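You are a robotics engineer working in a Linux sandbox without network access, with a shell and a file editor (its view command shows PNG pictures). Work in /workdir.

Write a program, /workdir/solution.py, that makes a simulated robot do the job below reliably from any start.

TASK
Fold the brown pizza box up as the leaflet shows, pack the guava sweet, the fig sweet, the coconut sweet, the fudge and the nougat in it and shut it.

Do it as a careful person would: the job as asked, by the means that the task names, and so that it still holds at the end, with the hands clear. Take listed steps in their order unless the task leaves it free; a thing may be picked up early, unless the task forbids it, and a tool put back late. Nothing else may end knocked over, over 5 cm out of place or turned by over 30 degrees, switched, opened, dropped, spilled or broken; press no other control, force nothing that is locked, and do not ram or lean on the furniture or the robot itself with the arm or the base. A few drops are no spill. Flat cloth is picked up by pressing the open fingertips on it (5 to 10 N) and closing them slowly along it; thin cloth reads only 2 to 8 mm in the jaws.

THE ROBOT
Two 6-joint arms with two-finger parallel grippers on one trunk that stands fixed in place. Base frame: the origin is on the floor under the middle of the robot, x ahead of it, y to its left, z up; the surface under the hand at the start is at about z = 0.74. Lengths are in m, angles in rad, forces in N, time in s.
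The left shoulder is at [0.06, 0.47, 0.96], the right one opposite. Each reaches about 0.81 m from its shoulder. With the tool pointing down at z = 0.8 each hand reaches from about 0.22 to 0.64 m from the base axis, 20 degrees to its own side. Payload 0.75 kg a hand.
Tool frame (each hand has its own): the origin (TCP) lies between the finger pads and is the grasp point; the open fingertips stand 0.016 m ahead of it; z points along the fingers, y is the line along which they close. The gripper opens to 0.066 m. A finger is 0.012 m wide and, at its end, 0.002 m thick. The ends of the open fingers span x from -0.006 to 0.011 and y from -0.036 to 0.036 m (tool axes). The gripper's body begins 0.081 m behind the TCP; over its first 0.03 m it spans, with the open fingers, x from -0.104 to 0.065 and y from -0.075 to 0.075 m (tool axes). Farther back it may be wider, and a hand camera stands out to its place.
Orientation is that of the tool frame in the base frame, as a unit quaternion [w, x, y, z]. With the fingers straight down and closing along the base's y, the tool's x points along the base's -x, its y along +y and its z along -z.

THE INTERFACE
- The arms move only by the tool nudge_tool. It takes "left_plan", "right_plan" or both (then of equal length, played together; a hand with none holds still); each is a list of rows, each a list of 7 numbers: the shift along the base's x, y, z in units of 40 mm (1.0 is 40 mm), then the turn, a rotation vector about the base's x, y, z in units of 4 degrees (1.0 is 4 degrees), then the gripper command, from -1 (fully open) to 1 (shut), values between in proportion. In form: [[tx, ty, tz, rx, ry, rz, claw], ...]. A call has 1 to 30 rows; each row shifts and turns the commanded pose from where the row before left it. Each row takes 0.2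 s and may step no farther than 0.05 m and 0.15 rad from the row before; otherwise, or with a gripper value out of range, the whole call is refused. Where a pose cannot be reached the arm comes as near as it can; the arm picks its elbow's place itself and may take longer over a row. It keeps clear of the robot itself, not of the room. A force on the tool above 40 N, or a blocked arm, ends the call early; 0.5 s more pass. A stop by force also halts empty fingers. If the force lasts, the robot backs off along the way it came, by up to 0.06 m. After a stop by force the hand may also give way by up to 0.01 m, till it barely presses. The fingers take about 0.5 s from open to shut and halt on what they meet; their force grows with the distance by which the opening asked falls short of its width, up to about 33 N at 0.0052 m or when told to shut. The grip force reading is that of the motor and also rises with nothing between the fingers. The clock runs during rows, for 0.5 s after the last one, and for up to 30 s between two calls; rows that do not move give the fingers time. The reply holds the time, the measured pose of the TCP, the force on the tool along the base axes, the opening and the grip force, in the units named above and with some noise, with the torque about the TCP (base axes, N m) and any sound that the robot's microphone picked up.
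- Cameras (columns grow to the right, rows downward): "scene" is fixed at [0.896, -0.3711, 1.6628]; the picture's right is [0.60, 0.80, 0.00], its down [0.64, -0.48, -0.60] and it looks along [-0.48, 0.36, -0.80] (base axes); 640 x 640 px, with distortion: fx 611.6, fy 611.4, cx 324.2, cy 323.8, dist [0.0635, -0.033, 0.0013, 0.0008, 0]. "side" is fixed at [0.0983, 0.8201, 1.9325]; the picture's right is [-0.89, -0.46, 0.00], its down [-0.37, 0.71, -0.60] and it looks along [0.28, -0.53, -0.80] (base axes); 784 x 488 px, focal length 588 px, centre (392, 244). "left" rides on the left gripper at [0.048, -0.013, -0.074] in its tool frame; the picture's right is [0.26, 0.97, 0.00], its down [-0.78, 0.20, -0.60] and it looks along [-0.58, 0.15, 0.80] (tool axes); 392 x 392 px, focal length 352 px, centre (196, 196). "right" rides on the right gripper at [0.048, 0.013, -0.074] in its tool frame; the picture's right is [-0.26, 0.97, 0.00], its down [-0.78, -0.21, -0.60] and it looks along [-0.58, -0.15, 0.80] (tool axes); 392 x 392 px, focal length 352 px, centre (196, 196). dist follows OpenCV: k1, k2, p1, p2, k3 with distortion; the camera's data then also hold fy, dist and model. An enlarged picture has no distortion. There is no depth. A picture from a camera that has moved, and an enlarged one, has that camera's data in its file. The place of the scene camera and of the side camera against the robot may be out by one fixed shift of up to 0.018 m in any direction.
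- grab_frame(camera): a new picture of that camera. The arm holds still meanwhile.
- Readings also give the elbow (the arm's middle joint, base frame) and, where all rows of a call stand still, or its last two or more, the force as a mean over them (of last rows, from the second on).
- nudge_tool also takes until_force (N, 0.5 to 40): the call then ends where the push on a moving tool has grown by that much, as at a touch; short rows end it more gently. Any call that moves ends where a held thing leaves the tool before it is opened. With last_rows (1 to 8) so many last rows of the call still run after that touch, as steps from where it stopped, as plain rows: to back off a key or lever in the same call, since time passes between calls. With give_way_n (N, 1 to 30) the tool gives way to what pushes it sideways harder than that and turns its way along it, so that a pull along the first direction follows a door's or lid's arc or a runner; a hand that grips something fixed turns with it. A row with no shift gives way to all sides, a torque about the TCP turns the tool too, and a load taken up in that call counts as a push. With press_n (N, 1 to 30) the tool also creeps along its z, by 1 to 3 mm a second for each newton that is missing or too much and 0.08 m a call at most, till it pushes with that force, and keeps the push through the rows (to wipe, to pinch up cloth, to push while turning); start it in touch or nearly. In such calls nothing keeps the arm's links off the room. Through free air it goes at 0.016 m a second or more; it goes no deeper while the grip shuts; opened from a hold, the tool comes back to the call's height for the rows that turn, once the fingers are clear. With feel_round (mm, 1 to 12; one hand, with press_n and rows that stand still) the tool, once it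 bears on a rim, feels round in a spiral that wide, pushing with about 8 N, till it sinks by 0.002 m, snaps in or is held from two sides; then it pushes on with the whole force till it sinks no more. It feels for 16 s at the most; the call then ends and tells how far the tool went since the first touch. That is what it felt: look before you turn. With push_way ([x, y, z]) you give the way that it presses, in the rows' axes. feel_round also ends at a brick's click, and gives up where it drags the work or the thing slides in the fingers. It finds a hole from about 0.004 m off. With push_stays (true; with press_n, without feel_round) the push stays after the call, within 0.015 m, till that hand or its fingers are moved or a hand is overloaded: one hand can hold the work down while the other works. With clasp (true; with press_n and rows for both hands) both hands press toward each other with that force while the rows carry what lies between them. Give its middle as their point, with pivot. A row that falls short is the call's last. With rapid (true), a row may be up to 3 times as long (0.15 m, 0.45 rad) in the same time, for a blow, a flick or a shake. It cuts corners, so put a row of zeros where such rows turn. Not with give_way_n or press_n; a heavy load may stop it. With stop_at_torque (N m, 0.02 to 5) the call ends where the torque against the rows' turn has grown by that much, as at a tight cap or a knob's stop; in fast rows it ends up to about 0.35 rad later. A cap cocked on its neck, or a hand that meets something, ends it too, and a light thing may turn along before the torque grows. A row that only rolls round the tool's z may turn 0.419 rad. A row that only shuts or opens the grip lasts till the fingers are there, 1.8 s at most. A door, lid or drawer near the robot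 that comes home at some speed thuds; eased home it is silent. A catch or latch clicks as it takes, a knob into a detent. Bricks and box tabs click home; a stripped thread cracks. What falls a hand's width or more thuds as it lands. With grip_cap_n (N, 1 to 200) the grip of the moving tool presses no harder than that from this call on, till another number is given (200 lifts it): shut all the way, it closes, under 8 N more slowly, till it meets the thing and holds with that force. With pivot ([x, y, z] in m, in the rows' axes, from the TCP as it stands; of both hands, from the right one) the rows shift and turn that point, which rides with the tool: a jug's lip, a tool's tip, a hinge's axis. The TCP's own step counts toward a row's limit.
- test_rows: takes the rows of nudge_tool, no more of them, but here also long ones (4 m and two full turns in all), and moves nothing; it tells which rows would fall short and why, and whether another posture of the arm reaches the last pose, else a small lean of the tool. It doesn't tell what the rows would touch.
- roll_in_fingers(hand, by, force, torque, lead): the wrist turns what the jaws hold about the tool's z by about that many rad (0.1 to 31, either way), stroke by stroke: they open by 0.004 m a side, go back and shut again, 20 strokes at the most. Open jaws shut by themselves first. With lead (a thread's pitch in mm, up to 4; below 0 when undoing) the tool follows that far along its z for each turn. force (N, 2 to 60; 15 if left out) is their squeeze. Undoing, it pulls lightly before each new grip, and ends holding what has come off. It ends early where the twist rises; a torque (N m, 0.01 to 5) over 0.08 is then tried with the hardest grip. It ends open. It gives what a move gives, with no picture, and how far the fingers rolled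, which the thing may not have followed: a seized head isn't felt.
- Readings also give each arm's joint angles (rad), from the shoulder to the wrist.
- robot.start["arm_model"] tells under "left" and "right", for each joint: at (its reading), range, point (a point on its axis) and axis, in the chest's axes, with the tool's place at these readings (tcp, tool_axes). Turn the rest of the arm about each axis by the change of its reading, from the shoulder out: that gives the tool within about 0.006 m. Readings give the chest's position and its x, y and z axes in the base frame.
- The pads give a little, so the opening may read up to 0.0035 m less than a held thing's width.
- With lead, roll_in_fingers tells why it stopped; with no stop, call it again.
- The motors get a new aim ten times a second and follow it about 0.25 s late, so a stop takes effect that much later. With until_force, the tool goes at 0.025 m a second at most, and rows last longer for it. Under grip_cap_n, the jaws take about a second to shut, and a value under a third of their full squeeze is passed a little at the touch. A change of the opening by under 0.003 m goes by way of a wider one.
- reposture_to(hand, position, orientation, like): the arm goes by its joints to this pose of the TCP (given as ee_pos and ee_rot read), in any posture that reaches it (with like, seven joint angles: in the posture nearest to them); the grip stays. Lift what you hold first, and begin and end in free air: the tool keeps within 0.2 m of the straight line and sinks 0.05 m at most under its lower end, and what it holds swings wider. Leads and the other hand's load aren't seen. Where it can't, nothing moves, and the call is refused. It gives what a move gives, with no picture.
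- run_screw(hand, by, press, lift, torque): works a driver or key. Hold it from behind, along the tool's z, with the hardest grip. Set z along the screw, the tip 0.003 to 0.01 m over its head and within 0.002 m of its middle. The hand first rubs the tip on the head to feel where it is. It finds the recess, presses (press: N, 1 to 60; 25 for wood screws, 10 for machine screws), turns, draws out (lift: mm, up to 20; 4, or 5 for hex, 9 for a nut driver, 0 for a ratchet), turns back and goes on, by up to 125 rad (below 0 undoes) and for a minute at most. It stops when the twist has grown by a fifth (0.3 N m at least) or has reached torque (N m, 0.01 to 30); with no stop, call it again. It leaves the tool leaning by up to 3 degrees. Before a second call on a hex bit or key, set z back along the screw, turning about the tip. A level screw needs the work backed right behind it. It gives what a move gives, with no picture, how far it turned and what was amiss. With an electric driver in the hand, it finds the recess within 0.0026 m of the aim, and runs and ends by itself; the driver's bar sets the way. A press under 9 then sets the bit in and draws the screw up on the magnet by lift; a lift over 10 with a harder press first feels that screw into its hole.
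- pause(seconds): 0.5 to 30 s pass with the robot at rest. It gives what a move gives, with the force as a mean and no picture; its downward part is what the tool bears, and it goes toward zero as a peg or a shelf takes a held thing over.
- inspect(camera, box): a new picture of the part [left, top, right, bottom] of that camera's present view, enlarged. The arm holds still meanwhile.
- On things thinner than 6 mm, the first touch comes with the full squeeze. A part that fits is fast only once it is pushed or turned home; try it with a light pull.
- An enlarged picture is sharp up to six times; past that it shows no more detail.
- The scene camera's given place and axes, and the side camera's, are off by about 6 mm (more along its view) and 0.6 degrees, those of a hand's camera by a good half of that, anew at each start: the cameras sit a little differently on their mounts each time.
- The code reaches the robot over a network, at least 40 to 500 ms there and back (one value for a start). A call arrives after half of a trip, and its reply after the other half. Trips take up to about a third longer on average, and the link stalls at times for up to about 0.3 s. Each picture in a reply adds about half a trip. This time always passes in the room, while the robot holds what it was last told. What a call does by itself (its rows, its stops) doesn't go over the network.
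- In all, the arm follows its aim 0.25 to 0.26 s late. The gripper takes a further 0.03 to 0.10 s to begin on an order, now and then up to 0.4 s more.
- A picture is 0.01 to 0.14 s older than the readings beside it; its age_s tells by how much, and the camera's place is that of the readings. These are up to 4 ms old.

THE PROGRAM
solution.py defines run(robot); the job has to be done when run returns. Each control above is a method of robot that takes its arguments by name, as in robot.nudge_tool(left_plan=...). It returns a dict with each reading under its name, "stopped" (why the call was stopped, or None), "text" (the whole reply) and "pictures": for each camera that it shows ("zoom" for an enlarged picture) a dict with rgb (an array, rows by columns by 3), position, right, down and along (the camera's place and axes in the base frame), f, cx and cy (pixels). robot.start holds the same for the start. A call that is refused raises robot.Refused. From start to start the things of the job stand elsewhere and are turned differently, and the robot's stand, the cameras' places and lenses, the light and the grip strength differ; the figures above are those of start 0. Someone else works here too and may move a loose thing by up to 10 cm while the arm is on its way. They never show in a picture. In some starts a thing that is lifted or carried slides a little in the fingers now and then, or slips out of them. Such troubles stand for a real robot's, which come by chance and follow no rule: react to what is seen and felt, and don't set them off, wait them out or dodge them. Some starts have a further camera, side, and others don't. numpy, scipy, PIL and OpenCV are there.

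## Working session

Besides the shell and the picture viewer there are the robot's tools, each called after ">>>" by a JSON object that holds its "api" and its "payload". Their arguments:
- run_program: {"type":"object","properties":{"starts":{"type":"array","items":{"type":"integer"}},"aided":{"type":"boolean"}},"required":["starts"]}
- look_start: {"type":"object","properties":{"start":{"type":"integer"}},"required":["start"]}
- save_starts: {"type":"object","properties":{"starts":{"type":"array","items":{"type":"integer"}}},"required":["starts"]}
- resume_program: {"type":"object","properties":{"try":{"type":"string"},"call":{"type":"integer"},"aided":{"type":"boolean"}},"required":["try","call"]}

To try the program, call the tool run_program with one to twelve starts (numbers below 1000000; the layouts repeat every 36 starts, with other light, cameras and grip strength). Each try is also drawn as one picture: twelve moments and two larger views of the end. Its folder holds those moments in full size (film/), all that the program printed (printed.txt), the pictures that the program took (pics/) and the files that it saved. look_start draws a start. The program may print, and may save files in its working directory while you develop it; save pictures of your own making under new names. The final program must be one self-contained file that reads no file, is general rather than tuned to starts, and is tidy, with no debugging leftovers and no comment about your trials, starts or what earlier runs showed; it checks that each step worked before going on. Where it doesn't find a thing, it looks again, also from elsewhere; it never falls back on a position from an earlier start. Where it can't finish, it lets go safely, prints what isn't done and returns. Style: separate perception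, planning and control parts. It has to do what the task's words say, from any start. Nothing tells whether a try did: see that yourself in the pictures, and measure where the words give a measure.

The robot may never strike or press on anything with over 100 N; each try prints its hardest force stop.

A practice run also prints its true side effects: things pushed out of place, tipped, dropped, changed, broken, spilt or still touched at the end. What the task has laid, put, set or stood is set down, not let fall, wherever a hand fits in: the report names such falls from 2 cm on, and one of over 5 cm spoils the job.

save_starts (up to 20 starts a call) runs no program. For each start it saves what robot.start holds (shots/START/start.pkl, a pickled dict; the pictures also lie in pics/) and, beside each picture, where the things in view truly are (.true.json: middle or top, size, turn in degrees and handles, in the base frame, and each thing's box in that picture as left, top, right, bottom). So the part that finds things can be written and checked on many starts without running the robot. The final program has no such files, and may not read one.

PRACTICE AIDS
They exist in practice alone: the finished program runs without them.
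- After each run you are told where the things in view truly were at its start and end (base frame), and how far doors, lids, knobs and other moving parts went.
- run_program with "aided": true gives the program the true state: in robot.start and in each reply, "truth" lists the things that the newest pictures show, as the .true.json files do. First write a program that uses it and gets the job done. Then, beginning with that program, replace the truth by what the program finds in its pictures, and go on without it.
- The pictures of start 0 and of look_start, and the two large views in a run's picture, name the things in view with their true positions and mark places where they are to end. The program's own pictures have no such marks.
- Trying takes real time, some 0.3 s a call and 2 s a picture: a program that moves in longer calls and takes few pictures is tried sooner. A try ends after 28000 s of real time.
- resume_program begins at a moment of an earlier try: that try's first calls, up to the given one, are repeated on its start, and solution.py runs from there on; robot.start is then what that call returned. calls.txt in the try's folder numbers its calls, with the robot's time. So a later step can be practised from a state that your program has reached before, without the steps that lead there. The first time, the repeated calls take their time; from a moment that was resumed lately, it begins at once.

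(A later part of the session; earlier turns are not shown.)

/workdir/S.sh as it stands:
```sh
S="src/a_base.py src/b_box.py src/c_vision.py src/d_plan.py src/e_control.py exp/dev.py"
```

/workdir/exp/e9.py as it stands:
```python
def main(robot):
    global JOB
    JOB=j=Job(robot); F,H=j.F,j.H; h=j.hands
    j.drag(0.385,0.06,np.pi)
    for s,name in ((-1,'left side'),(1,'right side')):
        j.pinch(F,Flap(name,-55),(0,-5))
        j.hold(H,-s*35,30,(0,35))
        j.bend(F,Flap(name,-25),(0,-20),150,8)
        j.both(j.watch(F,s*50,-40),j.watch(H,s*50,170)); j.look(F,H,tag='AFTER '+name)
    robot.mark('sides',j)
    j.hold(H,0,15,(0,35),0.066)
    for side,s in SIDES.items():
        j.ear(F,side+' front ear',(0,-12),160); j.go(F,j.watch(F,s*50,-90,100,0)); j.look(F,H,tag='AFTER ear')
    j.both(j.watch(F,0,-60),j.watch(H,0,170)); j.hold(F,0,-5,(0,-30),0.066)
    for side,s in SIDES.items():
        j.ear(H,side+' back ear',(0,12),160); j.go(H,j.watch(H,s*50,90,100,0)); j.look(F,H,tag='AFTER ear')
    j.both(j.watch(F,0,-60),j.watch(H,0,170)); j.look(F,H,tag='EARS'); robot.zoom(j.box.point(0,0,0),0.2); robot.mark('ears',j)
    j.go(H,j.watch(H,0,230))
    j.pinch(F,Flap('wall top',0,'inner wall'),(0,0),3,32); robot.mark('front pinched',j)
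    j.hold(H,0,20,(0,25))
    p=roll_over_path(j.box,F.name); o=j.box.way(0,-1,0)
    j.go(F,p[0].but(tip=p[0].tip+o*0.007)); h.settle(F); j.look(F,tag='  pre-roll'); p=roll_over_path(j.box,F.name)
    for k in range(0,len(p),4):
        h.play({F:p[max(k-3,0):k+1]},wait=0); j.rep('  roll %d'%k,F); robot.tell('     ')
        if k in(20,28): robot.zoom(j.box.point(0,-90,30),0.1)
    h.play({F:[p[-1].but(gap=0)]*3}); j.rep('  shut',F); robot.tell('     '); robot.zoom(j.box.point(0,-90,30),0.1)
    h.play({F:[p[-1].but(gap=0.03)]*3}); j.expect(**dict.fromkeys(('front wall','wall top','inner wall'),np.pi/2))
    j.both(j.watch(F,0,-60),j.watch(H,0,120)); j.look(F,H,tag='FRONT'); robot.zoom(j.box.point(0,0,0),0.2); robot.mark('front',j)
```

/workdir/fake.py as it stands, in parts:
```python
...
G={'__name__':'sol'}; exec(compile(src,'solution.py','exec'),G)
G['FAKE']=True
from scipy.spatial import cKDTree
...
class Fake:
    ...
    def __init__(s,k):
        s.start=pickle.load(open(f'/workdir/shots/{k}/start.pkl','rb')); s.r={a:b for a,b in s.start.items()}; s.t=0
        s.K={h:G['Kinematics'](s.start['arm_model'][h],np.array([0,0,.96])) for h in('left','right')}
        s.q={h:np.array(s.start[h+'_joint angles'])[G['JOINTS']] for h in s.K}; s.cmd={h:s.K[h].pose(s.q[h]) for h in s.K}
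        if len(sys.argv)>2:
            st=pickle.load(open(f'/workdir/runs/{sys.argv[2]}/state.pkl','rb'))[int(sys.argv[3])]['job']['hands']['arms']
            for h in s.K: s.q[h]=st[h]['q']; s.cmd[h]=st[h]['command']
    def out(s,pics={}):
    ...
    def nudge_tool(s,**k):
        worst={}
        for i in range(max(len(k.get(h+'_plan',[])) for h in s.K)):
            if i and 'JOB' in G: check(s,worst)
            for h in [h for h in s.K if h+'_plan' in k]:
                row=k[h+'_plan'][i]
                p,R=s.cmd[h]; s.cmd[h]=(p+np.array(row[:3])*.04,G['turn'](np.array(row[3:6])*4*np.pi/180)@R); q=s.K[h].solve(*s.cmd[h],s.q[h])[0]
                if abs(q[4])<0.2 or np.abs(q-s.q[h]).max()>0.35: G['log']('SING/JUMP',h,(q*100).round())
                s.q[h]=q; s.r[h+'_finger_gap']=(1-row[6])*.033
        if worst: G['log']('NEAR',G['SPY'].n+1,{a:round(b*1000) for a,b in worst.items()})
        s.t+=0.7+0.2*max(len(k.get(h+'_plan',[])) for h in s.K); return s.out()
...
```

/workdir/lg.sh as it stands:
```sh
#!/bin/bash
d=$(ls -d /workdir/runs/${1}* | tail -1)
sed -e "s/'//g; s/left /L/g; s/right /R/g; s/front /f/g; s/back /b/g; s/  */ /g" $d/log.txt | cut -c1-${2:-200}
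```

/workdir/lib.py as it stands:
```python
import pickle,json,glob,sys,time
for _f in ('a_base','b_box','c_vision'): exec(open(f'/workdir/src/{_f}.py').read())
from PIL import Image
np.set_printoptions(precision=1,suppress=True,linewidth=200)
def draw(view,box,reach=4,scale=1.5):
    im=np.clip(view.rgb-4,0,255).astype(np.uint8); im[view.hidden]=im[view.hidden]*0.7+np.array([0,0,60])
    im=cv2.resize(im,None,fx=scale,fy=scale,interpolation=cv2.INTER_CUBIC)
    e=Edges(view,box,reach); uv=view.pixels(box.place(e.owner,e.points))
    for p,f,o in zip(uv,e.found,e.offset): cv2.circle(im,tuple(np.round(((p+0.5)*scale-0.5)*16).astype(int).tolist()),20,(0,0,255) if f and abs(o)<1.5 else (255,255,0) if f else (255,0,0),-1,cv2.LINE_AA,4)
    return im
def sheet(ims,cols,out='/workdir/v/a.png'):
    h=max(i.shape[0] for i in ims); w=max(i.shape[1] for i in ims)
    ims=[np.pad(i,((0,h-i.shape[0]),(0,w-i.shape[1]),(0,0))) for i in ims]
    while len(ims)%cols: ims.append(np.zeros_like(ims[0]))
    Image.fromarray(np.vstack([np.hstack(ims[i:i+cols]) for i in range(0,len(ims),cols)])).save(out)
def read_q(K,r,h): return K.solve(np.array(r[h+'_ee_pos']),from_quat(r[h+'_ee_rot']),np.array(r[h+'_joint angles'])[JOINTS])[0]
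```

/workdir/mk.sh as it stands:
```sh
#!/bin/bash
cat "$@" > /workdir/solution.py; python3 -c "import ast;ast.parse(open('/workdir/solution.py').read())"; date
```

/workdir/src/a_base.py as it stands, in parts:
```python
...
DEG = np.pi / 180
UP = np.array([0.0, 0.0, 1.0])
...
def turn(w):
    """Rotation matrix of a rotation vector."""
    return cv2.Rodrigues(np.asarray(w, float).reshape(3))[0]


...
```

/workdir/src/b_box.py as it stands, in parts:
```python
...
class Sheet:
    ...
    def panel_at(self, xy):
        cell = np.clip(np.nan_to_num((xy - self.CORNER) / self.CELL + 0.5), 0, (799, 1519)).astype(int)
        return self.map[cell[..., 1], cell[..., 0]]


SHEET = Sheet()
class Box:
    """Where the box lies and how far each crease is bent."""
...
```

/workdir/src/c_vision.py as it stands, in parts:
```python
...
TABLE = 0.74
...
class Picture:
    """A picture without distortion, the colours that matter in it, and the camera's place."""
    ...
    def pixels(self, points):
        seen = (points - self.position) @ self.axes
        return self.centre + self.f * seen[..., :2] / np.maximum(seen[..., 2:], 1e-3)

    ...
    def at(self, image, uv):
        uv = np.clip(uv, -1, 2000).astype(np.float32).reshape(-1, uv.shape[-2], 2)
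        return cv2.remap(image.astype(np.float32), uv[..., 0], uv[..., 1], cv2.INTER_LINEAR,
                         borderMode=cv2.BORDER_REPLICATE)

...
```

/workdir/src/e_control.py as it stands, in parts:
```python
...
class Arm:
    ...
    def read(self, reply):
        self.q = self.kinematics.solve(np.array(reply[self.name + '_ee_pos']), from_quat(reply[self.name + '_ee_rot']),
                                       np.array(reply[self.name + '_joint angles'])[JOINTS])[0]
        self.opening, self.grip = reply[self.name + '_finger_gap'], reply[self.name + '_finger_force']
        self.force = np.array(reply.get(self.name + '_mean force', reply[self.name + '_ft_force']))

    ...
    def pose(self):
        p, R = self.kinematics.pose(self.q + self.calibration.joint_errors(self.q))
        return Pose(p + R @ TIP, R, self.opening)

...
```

```bash
cd /workdir; python3 - <<'E'
s=open('/workdir/fake.py').read()
s=s.replace("G['FAKE']=True","G['FAKE']=True; G['Arm'].STIFFNESS=G['Arm'].STIFFNESS*1e6; G['Arm'].FRICTION=G['Arm'].FRICTION*0; G['Arm'].SAG=G['Arm'].SAG*0")
s=s.replace("for h in s.K: s.q[h]=st[h]['q']; s.cmd[h]=st[h]['command']","""for h in s.K: s.q[h]=st[h]['aim']; s.cmd[h]=s.K[h].pose(s.q[h])
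            old=G['Spy'].resume
            def resume(spy,*a):
                j=old(spy,*a)
                for h,arm in j.hands.arms.items(): arm.command=s.cmd[h]; arm.friction=arm.friction*0; arm.bias=arm.bias*0
                return j
            G['Spy'].resume=resume""")
s=s.replace("        if worst: G['log']","""        now={a:round(b*1000) for a,b in worst.items()}; worst={a:b for a,b in worst.items() if now[a]<getattr(s,'seen',{}).get(a,99)}; s.seen=now
        if worst: G['log']""").replace("0.033)","0.030)")
open('/workdir/fake.py','w').write(s)
E
python3 fake.py 30
```

```text
AFTER left side              NEAR 21 {'left rails-platform': 10}
PINCHED right side           NEAR 28 {'left rails-platform': 12}
pre-ear left front ear       NEAR 38 {'hands blob-blob': 10}
pre-ear right front ear      NEAR 45 {'hands blob-blob': 11}
pre-ear left back ear        NEAR 54 {'hands blob-blob': 15, 'hands blob-rails': 15, 'right reach': 19}
pre-ear right back ear       NEAR 61 {'hands blob-blob': 15, 'hands blob-rails': 15}
pre-roll                     NEAR 88 {'hands rails-blob': 10}
                             NEAR 90 {'hands rails-blob': 2}
                             NEAR 95 {'hands rails-blob': 2}
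time 197.50000000000003 calls 98
```

```bash
cd /workdir; sed -i 's/j.hold(H,0,15,(0,35),0.066)/j.hold(H,0,32,(0,35),0.066)/; s/j.hold(F,0,-5,(0,-30),0.066)/j.hold(F,0,-20,(0,-30),0.05)/; s/j.hold(H,0,20,(0,25))/j.hold(H,0,38,(0,25),0.03)/' exp/e9.py; . ./S.sh; ./mk.sh $S exp/ops.py exp/e9.py; python3 fake.py 30; grep roll /tmp/fake/log.txt | cut -c1-90
```

```text
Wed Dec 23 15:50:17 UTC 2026
AFTER left side              NEAR 21 {'left rails-platform': 10}
PINCHED right side           NEAR 28 {'left rails-platform': 12}
pre-ear left front ear       NEAR 38 {'hands blob-blob': 11}
pre-ear right front ear      NEAR 45 {'hands blob-blob': 12}
pre-ear left back ear        NEAR 54 {'hands blob-blob': 15, 'right reach': 19}
pre-ear right back ear       NEAR 61 {'hands blob-blob': 15}
pre-roll                     NEAR 90 {'hands rails-blob': 9}
                             NEAR 91 {'hands rails-blob': 3}
                             NEAR 95 {'hands rails-blob': 4}
time 196.9 calls 98
  rolled left tips [-82.9 -55.5   4.2] [-129.5  -55.5   27.9] err [ 0.2 -0.5 -0. ] grip 0.
  rolled left tips [129.8 -55.5  28.1] [ 83.2 -55.6   4.4] err [ 0.1 -0.6  0.2] grip 0.1 F
  rolled left tips [   0.8 -142.9    3.5] [   0.7 -184.4   29.5] err [ 0.7 -0.3 -0.1] grip
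  pre-roll moved 0.0 0.0 0.0 agree 0/0 | #79 t173 [0 0 0] None  {} F [0.1 0.7 0.2] [ 1.1  
  roll 0 left tips [   0.5 -196.4    1.4] [   0.5 -196.4    1.4] err [ 0.5 -0.1  0.1] grip
  roll 4 left tips [   0.5 -186.4   38.2] [   0.5 -186.4   38.2] err [ 0.5 -0.   0. ] grip
  roll 8 left tips [   0.4 -155.1   74.6] [   0.4 -155.1   74.6] err [ 0.4 -0.  -0.1] grip
  roll 12 left tips [   0.4 -115.5   85.3] [   0.4 -127.5   78.4] err [ 0.4 -0.1 -0.1] gri
  roll 16 left tips [  0.4 -84.5  78.3] [   0.4 -129.5   52.3] err [ 0.4 -0.2 -0.1] grip 0
  roll 20 left tips [  0.4 -67.3  65.4] [   0.4 -112.4   39.4] err [ 0.4 -0.2 -0.1] grip 0
  roll 24 left tips [  0.4 -64.2  53.3] [  0.4 -98.8  35.7] err [ 0.4 -0.2 -0.1] grip 0.1 
  roll 28 left tips [  0.5 -66.   38.2] [  0.5 -98.8  29.4] err [ 0.5 -0.2 -0.1] grip 0.1 
  roll 32 left tips [  0.6 -74.1  26.4] [  0.6 -98.9  24.3] err [ 0.6 -0.3 -0.2] grip 0.1 
  roll 36 left tips [  0.6 -84.1  20.3] [  0.6 -98.9  20.3] err [ 0.6 -0.3 -0.2] grip 0.1 
```

```bash
cd /workdir; sed -i 's/j.hold(H,0,38,(0,25),0.03)/j.hold(H,0,35,(0,32),0.026)/' exp/e9.py; . ./S.sh; ./mk.sh $S exp/ops.py exp/e9.py; python3 fake.py 30 | tail -5
```

```text
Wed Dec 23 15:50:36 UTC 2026
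pre-ear left back ear        NEAR 54 {'hands blob-blob': 15, 'right reach': 19}
pre-ear right back ear       NEAR 61 {'hands blob-blob': 15}
pre-roll                     NEAR 91 {'hands rails-blob': 18}
                             NEAR 95 {'hands rails-blob': 15}
time 196.9 calls 98
```

>>> {"api": "run_program", "payload": {"starts": [30], "aided": true}}

```text
start 30: the program crashed; ended at 197 s after 107 calls; force stops 0; side effects: none; picture: runs/016_start30/film.png
truly, at the start (base frame, m): brown pizza box middle [0.34, 0.019, 0.741], turned -178.0 degrees; guava sweet middle [0.309, 0.355, 0.753], turned -172.0 degrees; brown pizza box inside top [0.34, 0.017, 0.743], turned -178.0 degrees; fig sweet middle [0.333, 0.448, 0.754], turned -75.0 degrees; coconut sweet middle [0.545, 0.314, 0.751], turned -12.0 degrees; fudge middle [0.355, -0.457, 0.752], turned -75.0 degrees; nougat middle [0.451, -0.381, 0.752], turned -135.0 degrees; brown pizza box inner wall middle [0.335, 0.194, 0.741], turned to 0.0 degrees (shut 90.0, open 0.0); brown pizza box wall top middle [0.336, 0.167, 0.741], turned to -0.0 degrees (shut 90.0, open 0.0); brown pizza box front wall middle [0.337, 0.14, 0.741], turned to -0.0 degrees (shut 90.0, open 0.0); brown pizza box left front ear middle [0.452, 0.144, 0.741], turned to -0.0 degrees (shut 90.0, open 0.0); brown pizza box back wall middle [0.343, -0.102, 0.741], turned to -0.0 degrees (shut 90.0, open 0.0); brown pizza box lid middle [0.346, -0.217, 0.741], turned to 0.0 degrees (shut 90.0, open 0.0); brown pizza box right back ear middle [0.228, -0.104, 0.741], turned to 0.0 degrees (shut 90.0, open 0.0); brown pizza box right lid wing middle [0.241, -0.223, 0.741], turned to 0.0 degrees (shut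 90.0, open 0.0); brown pizza box right front ear middle [0.221, 0.138, 0.741], turned to -0.0 degrees (shut 90.0, open 0.0)
truly, at the end (base frame, m): brown pizza box middle [0.382, 0.057, 0.741], turned -179.0 degrees; guava sweet middle [0.309, 0.355, 0.753], turned -172.0 degrees; brown pizza box inside top [0.382, 0.055, 0.743], turned -179.0 degrees; fig sweet middle [0.333, 0.448, 0.754], turned -75.0 degrees; coconut sweet middle [0.545, 0.314, 0.751], turned -12.0 degrees; fudge middle [0.355, -0.457, 0.752], turned -75.0 degrees; nougat middle [0.451, -0.381, 0.752], turned -135.0 degrees; brown pizza box lid flap middle [0.39, -0.29, 0.742], turned to 0.1 degrees (shut 90.0, open 0.0); brown pizza box lid middle [0.387, -0.179, 0.742], turned to -0.0 degrees (shut 90.0, open 0.0); brown pizza box right lid wing middle [0.282, -0.185, 0.742], turned to 0.2 degrees (shut 90.0, open 0.0); brown pizza box left lid wing middle [0.493, -0.18, 0.742], turned to 0.2 degrees (shut 90.0, open 0.0); brown pizza box back wall middle [0.385, -0.064, 0.742], turned to 0.0 degrees (shut 90.0, open 0.0); brown pizza box right back ear middle [0.27, -0.066, 0.742], turned to 0.3 degrees (shut 90.0, open 0.0); brown pizza box left back ear middle [0.5, -0.061, 0.742], turned to -0.0 degrees (shut 90.0, open 0.0); brown pizza box right side middle [0.267, 0.055, 0.742], turned to 0.3 degrees (shut 90.0, open 0.0); brown pizza box left side middle [0.498, 0.059, 0.742], turned to 2.0 degrees (shut 90.0, open 0.0)
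truly, parts that move: brown pizza box inner wall turns from 90 (shut) to 0 (open) degrees: 0 at the start, 0 to 0 on the way, -0 at the end; brown pizza box wall top turns from 90 (shut) to 0 (open) degrees: -0 at the start, -0 to 0.2 on the way, 0.2 at the end; brown pizza box front wall turns from 90 (shut) to 0 (open) degrees: -0 at the start, -0 to 0.1 on the way, 0 at the end; brown pizza box left front ear turns from 90 (shut) to 0 (open) degrees: -0 at the start, -0 to 0.1 on the way, 0 at the end; brown pizza box back wall turns from 90 (shut) to 0 (open) degrees: -0 at the start, -0.1 to 0.1 on the way, 0 at the end; brown pizza box lid turns from 90 (shut) to 0 (open) degrees: 0 at the start, -0.1 to 0.1 on the way, -0 at the end; brown pizza box right back ear turns from 90 (shut) to 0 (open) degrees: 0 at the start, 0 to 0.3 on the way, 0.3 at the end; brown pizza box right lid wing turns from 90 (shut) to 0 (open) degrees: 0 at the start, 0 to 0.2 on the way, 0.2 at the end
Traceback (most recent call last):
  File "solution.py", line 842, in run
    try: main(SPY)
         ~~~~^^^^^
  File "solution.py", line 928, in main
    j.ear(H,side+' back ear',(0,12),160); j.go(H,j.watch(H,s*50,90,100,0)); j.look(F,H,tag='AFTER ear')
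    ~~~~~^^^^^^^^^^^^^^^^^^^^^^^^^^^^^^^
  File "solution.py", line 896, in ear
    s.go(arm,path(now-14,goal,10,now)[0]); s.hands.settle(arm); s.look(arm,tag='  pre-ear '+name,quiet=True)
    ~~~~^^^^^^^^^^^^^^^^^^^^^^^^^^^^^^^^^
  File "solution.py", line 867, in go
    def go(s,arm,pose,z=0.085,**k): s.hands.play({arm:s.way_to(arm,pose,z)},**k)
                                    ~~~~~~~~~~~~^^^^^^^^^^^^^^^^^^^^^^^^^^^^^^^^
  File "solution.py", line 766, in play
    raise Setback('out of reach')
<run_path>.Setback: out of reach
```

```bash
cd /workdir; ./lg.sh 016 150 | head -48
```

```text
after drag moved 2.8 1.8 -0.1 agree 405/497 | #6 t13 [388. 53. 742.] 179.0 {} F [ 2.1 -0.3 -0.9] [1.6 0.5 1.3] gap 65.8 66.0
 pre-pinch Lside moved -0.3 1.4 0.0 agree 93/93 |
 rolled Ltips [-82.3 -58.5 2.3] [-127.7 -59.1 24.8] err [ 1.4 -3.8 -2.5] grip 0.0 F [-8.3 8.3 10.9]
 #11 t24 [387. 55. 741.] 180.0 {} F [ 8.3 -8.3 10.9] [ 1. 0.7 -0.1] gap 50.6 66.0
PINCHED Lside moved 1.9 0.0 0.5 agree 122/125 | #14 t28 [386. 55. 741.] 180.0 {} F [ 0.9 -1.1 1. ] [ 0.9 0.6 -0.7] gap 65.8 66.0
 pre-pinch Lside moved 0.5 -1.8 0.1 agree 94/96 |
 rolled Ltips [-82.5 -59.1 2.5] [-127.5 -59.7 24.7] err [ 1.4 -4.4 -2.4] grip 0.0 F [-6.5 6.5 11.4]
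 #19 t38 [385. 56. 741.] -180.0 {} F [ 6.6 -6.4 11.4] [0. 1.5 0.8] gap 50.2 66.0
PINCHED Lside moved 0.4 -0.3 0.4 agree 110/112 | #22 t41 [385. 56. 742.] -180.0 {} F [-2.7 1.9 -1.2] [0.5 0.3 0. ] gap 65.9 66.0
 pre-pinch Lside moved 0.2 -0.2 0.1 agree 95/97 |
 rolled Ltips [-83.1 -58.7 2.3] [-128.2 -59.1 24.8] err [ 0.7 -3.9 -2.5] grip 0.0 F [-8.1 7.5 11.6]
 #25 t48 [385. 58. 741.] -179.0 {} F [ 8.2 -7.4 11.6] [1.3 1. 0. ] gap 50.4 66.0
PINCHED Lside moved 0.8 -0.9 0.4 agree 108/111 | #28 t52 [384. 58. 742.] -179.0 {} F [-3.1 2.3 -1.3] [0.4 1.2 0.1] gap 66.0 66.0
 pre-pinch Lside moved 0.3 -0.9 0.1 agree 93/96 |
 rolled Ltips [-83. -58.3 2.5] [-128.1 -58.7 24.9] err [ 0.8 -3.5 -2.3] grip 0.1 F [-6.2 6.4 10.8]
 #33 t61 [384. 58. 741.] -179.0 {Lside: 1.8} F [ 6.4 -6.2 10.8] [-0.6 0. -0.5] gap 50.3 66.0
PINCHED Lside moved -0.1 -0.0 0.4 agree 111/111 | #36 t65 [384. 58. 741.] -179.0 {Lside: 1.8} F [ 6.7 -5.3 0.1] [ 0.5 0.4 -0.4] gap 65.8 66.0
 pre-bend Lside moved 0.6 -1.1 0.1 agree 130/141 |
 bent Ltips [ 21.5 -30. 9.5] [-44. -29.1 3.2] err [ 16.4 -4.6 -18.4] grip 0.7 F [-3.5 0.4 6.5]
 #40 t80 [384. 58. 741.] -179.0 {Lside: 1.9} F [ 3.5 -0.3 6.5] [ 2.5 4.2 20.5] gap 65.9 40.2
AFTER Lside moved 0.0 -0.8 -0.1 agree 337/391 | #44 t87 [384. 58. 741.] -179.0 {Lside: 1.9} F [ 1.2 -1. -0.2] [1.9 0.8 0.2] gap 65.8 65.9
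 pre-pinch Rside moved -0.5 2.5 -0.0 agree 92/97 |
 rolled Ltips [147.5 -56.3 -0.6] [ 82. -56.4 2.5] err [ 8.4 -1.4 -15.1] grip 0.0 F [ 0.7 -4.5 15.4]
 #49 t95 [384. 58. 741.] -179.0 {Lside: 1.9} F [-0.8 4.5 15.4] [ 1.5 1.2 -1. ] gap 65.6 65.9
PINCHED Rside moved 1.5 2.5 0.2 agree 162/173 | #52 t100 [383. 58. 741.] -179.0 {Lside: 1.9} F [ 2.2 -6.3 -3.9] [ 1.8 0.8 -0.4] gap 66.0 65.9
 pre-pinch Rside moved -1.8 -7.4 0.2 agree 128/140 |
 rolled Ltips [145.8 -2. 19.9] [80.6 -5.8 29.4] err [ 6.8 51.1 8.6] grip 0.0 F [-0.4 -0.3 2.3]
 #57 t107 [383. 58. 741.] -179.0 {Lside: 1.9} F [0.4 0.3 2.3] [ 0.6 0.6 -0.3] gap 66.0 65.9
PINCHED Rside moved 1.3 6.2 -0.1 agree 133/144 | #60 t111 [383. 58. 741.] -179.0 {Lside: 1.9} F [-1. 6. 0.2] [ 1.8 -0.3 0.6] gap 60.6 65.9
 pre-pinch Rside moved -0.6 3.8 0.9 agree 70/106 |
 rolled Ltips [120.8 -4.8 29. ] [ 58.6 -14. 47.5] err [-16.7 45.6 22.2] grip 0.1 F [ 0.9 -2.5 2. ]
 #65 t118 [383. 58. 741.] -179.0 {Lside: 1.9} F [-1. 2.5 2. ] [ 0.9 0.8 -0.4] gap 65.6 65.9
PINCHED Rside moved -1.7 -4.1 -0.6 agree 113/122 | #68 t122 [383. 58. 741.] -179.0 {Lside: 1.9} F [-1.3 7.3 1.3] [0.6 1. 0.1] gap 61.0 65.9
 pre-pinch Rside moved 1.9 -0.1 -0.2 agree 122/126 |
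 rolled Ltips [194.3 19.2 80.9] [130.1 21.7 95.6] err [55.8 75.5 72.2] grip 0.0 F [ 0.1 -4.2 0.6]
 #73 t126 [383. 58. 741.] -179.0 {Lside: 1.9} F [-0.3 4.2 0.6] [ 0.1 -0.1 -0.2] gap 65.9 65.9
PINCHED Rside moved 0.0 0.0 0.0 agree 0/0 | #76 t132 [383. 58. 741.] -179.0 {Lside: 1.9} F [-0.9 -1.8 2.6] [ 0.5 -0.5 -0.3] gap 65.9 65.9
 pre-bend Rside moved 0.0 0.0 0.0 agree 0/0 |
 bent Ltips [512.6 -20.4 275.2] [483.3 -21.7 216.2] err [470.3 3.9 220.9] grip 0.1 F [-0.3 3.1 -3.4]
 #82 t150 [383. 58. 741.] -179.0 {Lside: 2.0} F [ 0.4 -3.1 -3.4] [ 4.7 6. 21.4] gap 65.9 40.1
AFTER Rside moved 1.2 -0.3 0.2 agree 186/194 | #86 t157 [383. 58. 741.] -179.0 {Lside: 2.0} F [-1.7 -4.4 -0.5] [ 1.4 0.4 -0.2] gap 65.9 65.9
MARK sides 86
 pre-ear Lfear moved 0.0 0.0 0.0 agree 0/0 |
 swept Ltips [ 396. -184.1 105.4] [ 396. -184.1 105.4] err [ 511.4 -130.1 86.5] grip 19.4 F [0.4 0.1 2.4]
 #92 t171 [383. 57. 741.] -179.0 {Lside: 2.0} F [-0.4 -0.1 2.4] [ 2.3 3.8 21. ] gap 0.0 66.0
AFTER ear moved 0.8 2.2 -0.2 agree 96/110 | #96 t176 [383. 57. 741.] -179.0 {Lside: 2.0} F [0.1 3. 1.7] [ 2.5 5.1 21. ] gap 66.0 66.0
 pre-ear Rfear moved 0.0 0.0 0.0 agree 0/0 |
 swept Ltips [416.3 -3. 546.2] [416.3 -3. 546.2] err [300.4 51. 528.1] grip 19.6 F [ 0.2 -3.4 -1.7]
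```

```bash
cd /workdir; sed -n 44,62p runs/016_start30/calls.txt | cut -c1-420; python3 - <<'E'
import pickle
S=pickle.load(open('runs/016_start30/shots.pkl','rb'))
for s in S[10:16]: print(s['n'],s.get('tag'),{k:v for k,v in s['reply'].items() if k.startswith('left') and ('joint' in k or 'pos' in k or 'elbow' in k)})
print(list(S[12]['reply']))
E
```

```text
44 87.1 s grab_frame
45 90.2 s nudge_tool
46 91.6 s nudge_tool
47 93.2 s nudge_tool
48 93.4 s grab_frame
49 95.2 s nudge_tool
50 97.9 s nudge_tool
51 99.6 s nudge_tool
52 99.7 s grab_frame
53 101.4 s nudge_tool
54 103.0 s nudge_tool
55 105.0 s nudge_tool
56 105.1 s grab_frame
57 107.2 s nudge_tool
58 109.6 s nudge_tool
59 111.0 s nudge_tool
60 111.2 s grab_frame
61 112.8 s nudge_tool
62 114.5 s nudge_tool
39   pre-bend left side {'left_ee_pos': [0.4982, 0.0819, 0.7658], 'left_joint angles': [0.625, 0.913, 0.0, 1.162, 0.398, 0.862, -1.101], 'left_elbow': [0.2819, 0.3099, 1.0959], "left joints allow a turn about the tool's z of": [1.92, -4.014]}
43 AFTER left side {'left_ee_pos': [0.3974, 0.2323, 0.9131], 'left_joint angles': [0.578, 0.201, 0.0, 1.822, 0.089, 0.998, -0.97], 'left_elbow': [0.159, 0.4049, 1.2419], "left joints allow a turn about the tool's z of": [2.094, -4.014]}
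44 AFTER left side {'left_ee_pos': [0.3974, 0.2323, 0.9131], 'left_joint angles': [0.578, 0.201, 0.0, 1.822, 0.089, 0.998, -0.97], 'left_elbow': [0.159, 0.4049, 1.2419], "left joints allow a turn about the tool's z of": [2.094, -4.014]}
48   pre-pinch right side {'left_ee_pos': [0.2613, 0.0998, 0.7689], 'left_joint angles': [1.075, 0.496, 0.0, 1.948, -0.005, 0.529, -0.428], 'left_elbow': [0.1529, 0.2979, 1.196], "left joints allow a turn about the tool's z of": [2.618, -3.491]}
52 PINCHED right side {'left_ee_pos': [0.2468, 0.0905, 0.8141], 'left_joint angles': [1.316, 0.38, 0.0, 2.066, -0.897, 0.576, 0.534], 'left_elbow': [0.1021, 0.309, 1.2171], "left joints allow a turn about the tool's z of": [0.349, 0.0]}
56   pre-pinch right side {'left_ee_pos': [0.2721, 0.0388, 0.8139], 'left_joint angles': [1.1, 0.419, 0.0, 2.026, 0.323, 0.112, -0.7], 'left_elbow': [0.1399, 0.3128, 1.21], "left joints allow a turn about the tool's z of": [2.443, -3.84]}
['stopped', 'time', 'left_ee_pos', 'left_ee_rot', 'left_ft_force', 'left_ft_torque', 'left_finger_gap', 'left_finger_force', 'left_joint angles', 'left_elbow', 'right_ee_pos', 'right_ee_rot', 'right_ft_force', 'right_ft_torque', 'right_finger_gap', 'right_finger_force', 'right_joint angles', 'right_elbow', "left joints allow a turn about the tool's z of", "right joints allow a turn about the tool's z of", 'chest position', 'chest axes']
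```

View /workdir/runs/016_start30/film.png

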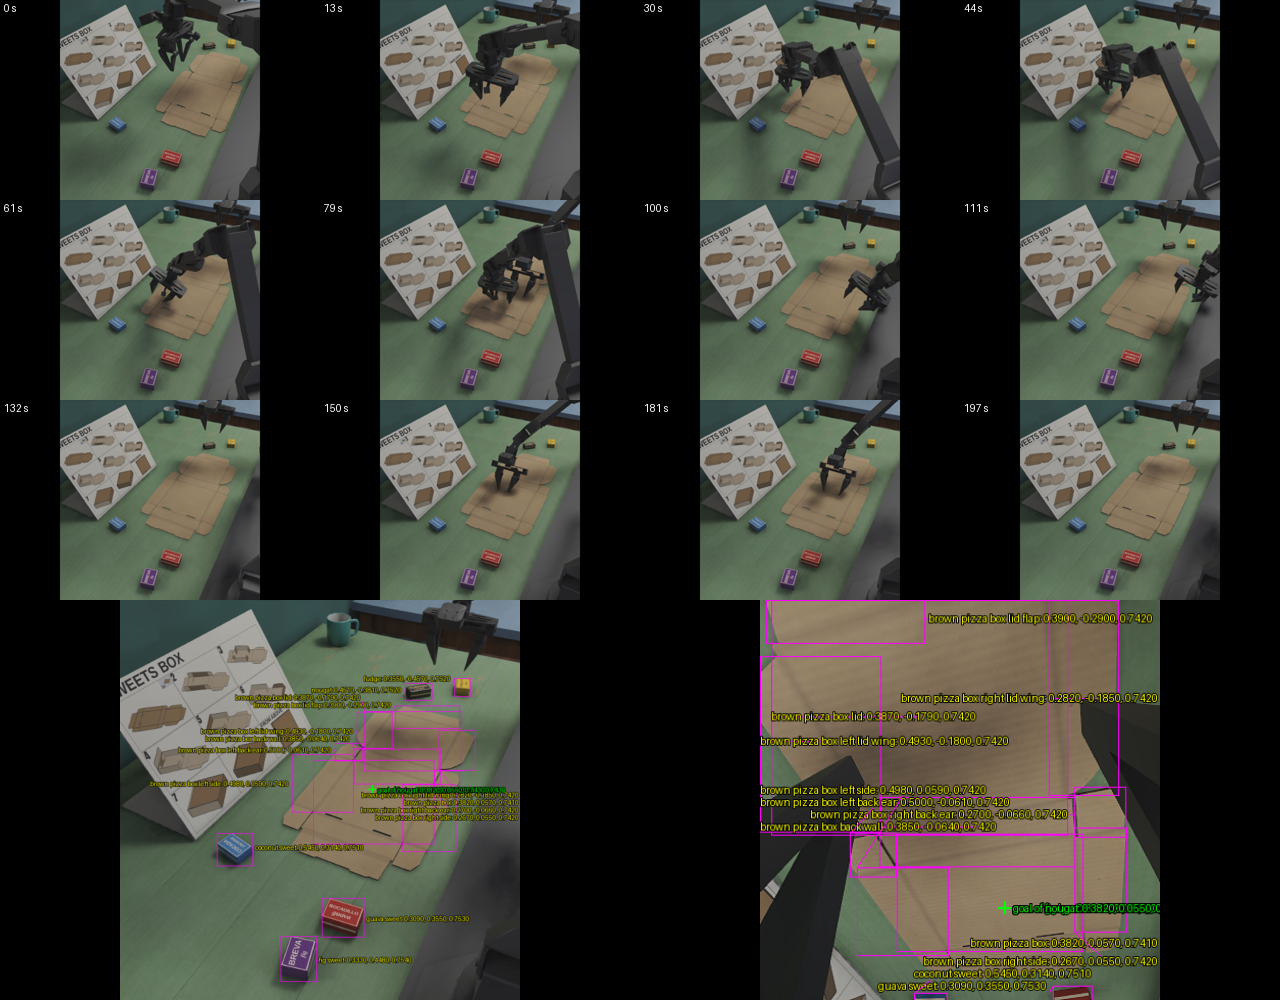

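```bash
cd /workdir; cat t1.py; grep -l "" runs/005_start30/solution.py && tail -32 runs/005_start30/solution.py; cat flatfit.py | head -40; python3 - <<'E'
import pickle,numpy as np
np.set_printoptions(precision=3,suppress=True,linewidth=200)
s=pickle.load(open('shots/30/start.pkl','rb')); print(s['text'][:1200])
for k in range(0,36,5):
    s=pickle.load(open(f'shots/{k}/start.pkl','rb')); print(k,s['left_ee_pos'],s['left_ee_rot'],s['right_ee_pos'],s['right_ee_rot'],s['pictures']['scene']['position'])
print(np.array(s['arm_model']['left']['range']).T)
E
```

```text
from lib import *
D=pickle.load(open(f'runs/005_start30/log.pkl','rb')); views=[]; cal={}; cv,bv=pickle.load(open('cal_005_start30.pkl','rb'))
for h in('left','right'):
    K=Kinematics(D['start']['arm_model'][h],np.array([0,0,.96])); cal[h]=Calibration(K); cal[h].values=cv[h]
    views+=[HandView(e['pic'],cal[h],read_q(K,e['r'],h),e['r'][h+'_finger_gap']) for e in D['log'] if e['hand']==h and 'pic' in e]
box=calibrate(views,Box(0,0,0,0).changed(bv),(8,5,3,3)); print(box['x'],box['y'],box['z'],box['yaw']/DEG)
for h in cal: print(h,cal[h].values*1000)
print(np.array([np.median(np.abs(Edges(v,box,8).misses(box))) for v in views]))
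pickle.dump(({h:cal[h].values for h in cal},box.values),open(f'cal30.pkl','wb'))
runs/005_start30/solution.py
    z=np.array(z,float); z/=np.linalg.norm(z); y=np.array(y,float); y-=z*(y@z); y/=np.linalg.norm(y)
    return np.stack([np.cross(y,z),y,z],1)
def quat(R):
    q=Rot.from_matrix(R).as_quat(); return [q[3],q[0],q[1],q[2]]
def run(robot):
    rng=np.random.default_rng(1)
    log=[]
    for hand,s in (('left',1),('right',-1)):
        other='right' if hand=='left' else 'left'
        robot.reposture_to(hand=other,position=[0.33,-s*0.42,1.0],orientation=[0,0,1,0])
        p=np.array([0.33,s*0.15,0.92]); R=frame([0,0,-1],[0,1,0])
        r=robot.reposture_to(hand=hand,position=p.tolist(),orientation=quat(R))
        for k in range(22):
            p2=np.array([rng.uniform(0.26,0.40),s*rng.uniform(-0.02,0.2)-0.02,rng.uniform(0.83,0.93)])
            yaw=rng.uniform(-1.5,1.5)*0.8-s*0.8
            z=np.array([rng.uniform(-0.3,0.5),-s*rng.uniform(0.0,0.8),-1])
            R2=frame(z,[-np.sin(yaw),np.cos(yaw),0])
            steps=[(p2,R2)]
            for j in range(2):
                steps.append((steps[-1][0]+rng.normal(size=3)*0.008, Rot.from_rotvec(rng.normal(size=3)*0.03).as_matrix()@steps[-1][1]))
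            for j,(p2,R2) in enumerate(steps):
                w=Rot.from_matrix(R2@R.T).as_rotvec(); d=p2-p
                n=int(max(np.linalg.norm(d)/0.03,np.linalg.norm(w)/0.12))+1
                rows=[list(d/n/0.04)+list(np.degrees(w)/n/4)+[-1]]*n+[[0]*6+[-1]]*2
                r=robot.nudge_tool(**{hand+'_plan':[[float(v) for v in x] for x in rows]})
                p,R=p2,R2
                e={'hand':hand,'p':p,'R':R,'r':{a:b for a,b in r.items() if a!='truth'}}
                if r['stopped']: print(k,r['stopped'])
                if j==0:
                    g=robot.grab_frame(camera=hand); e['pic']=g['pictures'][hand]; e['truth']=g['truth']
                log.append(e)
    pickle.dump({'start':robot.start,'log':log},open('log.pkl','wb'))
import numpy as np, cv2
from scipy.spatial.transform import Rotation as Rot
from scipy.optimize import least_squares
from scipy import ndimage as ndi
HALF=[(0,-196.5),(32,-196.5),(34,-199.5),(67,-199.5),(69,-196.5),(86.5,-196.5),(89.5,-144.5),(93,-144.5),(93,-98),(91.5,-96.5),(91.5,-93),(94.6,-93),(94.6,-151.5),(128,-151.5),(138,-131.5),(138,-93),(139.5,-93),(139.5,93),(138,93),(138,128),(128,147),(94.6,147),(94.6,93),(91.5,93),(91.5,144.5),(88,144.5),(88,149),(96,150.5),(104,156),(112,165),(120,177),(127,192),(127,304),(88,320),(88,327.5),(81,327.5),(70,367),(0,367)]
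def outline():
    h=np.array(HALF,float); return np.r_[h,(h*[-1,1])[::-1][1:-1]]/1000
RES=0.00025; X0,Y0=-0.3,-0.35
def sdf():
    m=np.zeros((int(0.85/RES),int(0.6/RES)),np.uint8)
    f=lambda P:np.round((np.array(P)-[X0,Y0])/RES*16).astype(np.int32)
    cv2.fillPoly(m,[f(outline())],1,shift=4)
    for s in (1,-1): cv2.fillPoly(m,[f(np.array([(32*s,-91.7),(69*s,-91.7),(69*s,-87.3),(32*s,-87.3)])/1000)],0,shift=4)
    return (cv2.distanceTransform(1-m,cv2.DIST_L2,5)-cv2.distanceTransform(m,cv2.DIST_L2,5))*RES
SDF=sdf()
def look(P): return ndi.map_coordinates(SDF,[(P[:,1]-Y0)/RES,(P[:,0]-X0)/RES],order=1,mode='nearest')
def boundary(rgb):
    im=cv2.GaussianBlur(rgb.astype(np.float32),(0,0),0.8); s=im.sum(2)+20
    f=(im[...,0]-im[...,1])/s
    card=(f>0.035)&(f<0.12)&(im[...,1]>im[...,2])&(s>150); green=(f<-0.04)&(s>130)&(im[...,1]>im[...,2]*1.1)
    k=np.ones((7,7),np.uint8)
    ok=(cv2.dilate(card.astype(np.uint8),k)>0)&(cv2.dilate(green.astype(np.uint8),k)>0)
    g=im[...,0]-im[...,1]
    mid=(np.median(g[card])+np.median(g[green]))/2 if card.any() and green.any() else 0
    g=g-mid; pts=[]
    for ax in (0,1):
        a=g[:-1,:-1]; b=g[1:,:-1] if ax==0 else g[:-1,1:]
        v,u=np.nonzero((a*b<0)&ok[:-1,:-1]); t=a[v,u]/(a[v,u]-b[v,u])
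        pts.append(np.c_[u+t*(ax==1),v+t*(ax==0)]+0.5)
    return np.vstack(pts)
def rays(p,uv):
    x=(uv[:,0]-p['cx'])/p['f']; y=(uv[:,1]-p['cy'])/p.get('fy',p['f'])
    if 'dist' in p:
        K=np.array([[p['f'],0,p['cx']],[0,p['fy'],p['cy']],[0,0,1]])
        x,y=cv2.undistortPoints(uv[:,None],K,np.array(p['dist']))[:,0].T
    return np.c_[x,y,np.ones_like(x)]
def cam(p): return np.array(p['position']),Rot.from_matrix(np.stack([p['right'],p['down'],p['along']],1)).as_matrix()
def toplane(c,R,d,box,z=0.743):
    D=d@R.T; t=(z-c[2])/np.minimum(D[:,2],-1e-3); W=c+D*t[:,None]; a=box[2]
    Q=(W[:,:2]-box[:2])@np.array([[np.cos(a),-np.sin(a)],[np.sin(a),np.cos(a)]])
time: 0.0
left_ee_pos: [0.3731, 0.1891, 1.0017]
left_ee_rot: [-0.003, 0.0, 1.0, 0.002]
left_ft_force: [0.1, 0.7, 0.2]
left_ft_torque: [0.01, 0.01, 0.04]
left_finger_gap: 0.066
left_finger_force: 0.1
left_joint angles: [0.73, 0.225, 0.0, 1.471, 0.002, 1.454, 0.73]
left_elbow: [0.1528, 0.387, 1.2391]
right_ee_pos: [0.328, -0.133, 1.022]
right_ee_rot: [-0.004, 0.0, 1.0, -0.006]
right_ft_force: [1.1, 0.2, -0.1]
right_ft_torque: [0.03, -0.04, -0.03]
right_finger_gap: 0.066
right_finger_force: 0.0
right_joint angles: [0.899, 0.257, 0.0, 1.358, 0.0, 1.541, 0.897]
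right_elbow: [0.1432, -0.365, 1.2349]
chest position: [-0.0, -0.0, 0.9601]
chest axes: [[1.0, 0.0, 0.0], [0.0, 1.0, 0.0], [0.0, 0.0, 1.0]]
0 [0.4361, 0.3402, 1.0315] [-0.005, 0.0, 1.0, 0.003] [0.3457, -0.0753, 1.0046] [-0.004, -0.002, 1.0, -0.005] [ 0.896 -0.371  1.663]
5 [0.3426, 0.2398, 1.0472] [-0.003, 0.002, 1.0, 0.004] [0.3527, -0.0241, 0.9982] [-0.005, 0.0, 1.0, -0.007] [-0.008  0.507  1.614]
10 [0.4238, 0.3195, 0.994] [-0.005, 0.0, 1.0, 0.004] [0.353, -0.0273, 0.984] [-0.003, 0.0, 1.0, -0.006] [ 0.177 -1.084  2.05 ]
15 [0.3095, 0.1721, 1.0663] [-0.004, 0.0, 1.0, 0.003] [0.2777, -0.0843, 1.059] [-0.002, -0.001, 1.0, -0.005] [-0.036  0.78   1.82 ]
20 [0.3234, 0.1451, 1.055] [-0.004, 0.001, 1.0, 0.005] [0.3309, -0.1269, 1.0358] [-0.004, 0.0, 1.0, -0.005] [-0.22   0.303  1.4  ]
25 [0.376, 0.4241, 1.0566] [-0.004, 0.001, 1.0, 0.002] [0.2866, 0.0363, 0.9438] [-0.004, 0.0, 1.0, -0.008] [ 0.732 -0.367  1.542]
30 [0.3731, 0.1891, 1.0017] [-0.003, 0.0, 1.0, 0.002] [0.328, -0.133, 1.022] [-0.004, 0.0, 1.0, -0.006] [0.107 0.764 1.386]
35 [0.3467, 0.234, 0.9768] [-0.003, 0.003, 1.0, 0.002] [0.282, -0.0665, 0.9462] [-0.004, 0.001, 1.0, -0.006] [0.414 1.151 1.694]
[[-3.054 -1.815  0.     0.035 -3.054 -1.833 -3.054]
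 [ 3.054  1.222  0.     3.107  3.054  2.199  3.054]]
```

```bash
cd /workdir; cat >> src/c_vision.py <<'E'


class Plan:
    """The table seen from above, as a grid."""

    CORNER, CELL, SHAPE = np.array([0.0, -0.8]), 0.004, (230, 400)

    def __init__(self):
        cells = np.stack(np.meshgrid(*map(np.arange, self.SHAPE), indexing='ij'), -1)
        self.xy = self.CORNER + cells * self.CELL

    def of(self, picture, image, z=TABLE):
        """An image of a picture laid on the table, and which cells the picture shows."""
        points = np.concatenate([self.xy, np.full((*self.SHAPE, 1), z)], -1)
        uv = picture.pixels(points)
        seen = picture.inside(uv) & ((points - picture.position) @ picture.axes[:, 2] > 0.05)
        return picture.at(image, uv) * seen, seen


PLAN = Plan()


def find_blank(pictures):
    """The flat blank's rough place, and the part of its area that the pictures bear out."""
    evidence = np.zeros(PLAN.SHAPE, np.float32)
    for picture in pictures:
        evidence += PLAN.of(picture, (picture.card & ~picture.hidden) * 1.0 - picture.table)[0]
    evidence = np.clip(evidence, -1.5, 1.5)
    reach = np.arange(-90, 91) * PLAN.CELL
    around, best = np.stack(np.meshgrid(reach, reach, indexing='ij'), -1), (-np.inf, None)
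    for yaw in np.arange(0, 360, 3) * DEG:
        axes = turn(UP * yaw)[:2, :2]
        inside = (SHEET.panel_at(around @ axes + [0, 0.085]) != 255).astype(np.float32)
        shape = (2 * inside - cv2.dilate(inside, cv2.getStructuringElement(cv2.MORPH_ELLIPSE, (21, 21)))) / inside.sum()
        scores = cv2.filter2D(evidence, -1, shape, borderType=cv2.BORDER_CONSTANT)
        cell = np.unravel_index(scores.argmax(), PLAN.SHAPE)
        if scores[cell] > best[0]:
            best = scores[cell], Box(*(PLAN.xy[cell] - axes @ [0, 0.085]), TABLE, yaw)
    return best[1], float(best[0])
E
cat > t6.py <<'E'
from lib import *
L=pickle.load(open('layouts.pkl','rb')); t=time.time()
for k in range(36):
    s=pickle.load(open(f'shots/{k}/start.pkl','rb')); P=[Picture(s['pictures'][c]) for c in('scene','left','right')]
    b,sc=find_blank(P); T=L[k].get('brown pizza box')
    if T: print(k,np.round([(b['x']-T['centre'][0])*1000,(b['y']-T['centre'][1])*1000,(b['yaw']/DEG-T['yaw']+180)%360-180]).astype(int),round(sc,1),end=' | ')
print(time.time()-t)
E
python3 t6.py
```

```text
0 [ 13 -24  -1] 1.6 | 1 [14 11  0] 1.5 | 2 [ -1 -10   2] 1.7 | 3 [-7  3  0] 1.6 | 4 [-5 -4 -1] 1.6 | 5 [ 5 19  0] 1.4 | 6 [ 8 -3  0] 1.8 | 7 [ 19 -17   1] 1.3 | 8 [19 13 -1] 1.5 | 9 [3 3 2] 1.7 | 10 [14 -2 -1] 1.2 | 11 [ 6 10  0] 1.6 | 12 [-5  1  0] 1.8 | 13 [14  2  2] 1.2 | 14 [ -6 -18   1] 1.6 | 15 [  83 -149  179] 1.2 | 16 [ 2 11  1] 1.7 | 17 [ 24 -15  -1] 1.5 | 18 [ 9 -6 -1] 1.5 | 19 [ 5 -7  1] 1.3 | 20 [12 -5 -1] 1.9 | 21 [-6 -4  0] 1.6 | 22 [-8 21  1] 1.7 | 23 [-4 -1 -2] 1.8 | 24 [-5  3  0] 1.4 | 25 [  2 -16   0] 1.5 | 26 [ 7 11 -1] 1.6 | 27 [ -2 -12   0] 1.4 | 28 [-3  0  0] 1.5 | 29 [ 5 24  0] 1.5 | 30 [-24  18   1] 1.4 | 31 [ 9  3 -2] 1.7 | 32 [-18  -1   1] 1.4 | 33 [ 9 -3  1] 1.5 | 34 [ 2 -8  0] 1.3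 | 35 [0 0 2] 1.5 | 22.2334041595459
```

```bash
cd /workdir; tail -5 src/c_vision.py; wc -l src/*.py exp/ops.py; ls runs | tail -2
```

```text
        scores = cv2.filter2D(evidence, -1, shape, borderType=cv2.BORDER_CONSTANT)
        cell = np.unravel_index(scores.argmax(), PLAN.SHAPE)
        if scores[cell] > best[0]:
            best = scores[cell], Box(*(PLAN.xy[cell] - axes @ [0, 0.085]), TABLE, yaw)
    return best[1], float(best[0])
   94 src/a_base.py
  126 src/b_box.py
  285 src/c_vision.py
  188 src/d_plan.py
  129 src/e_control.py
   69 exp/ops.py
  891 total
015_start30
016_start30
```

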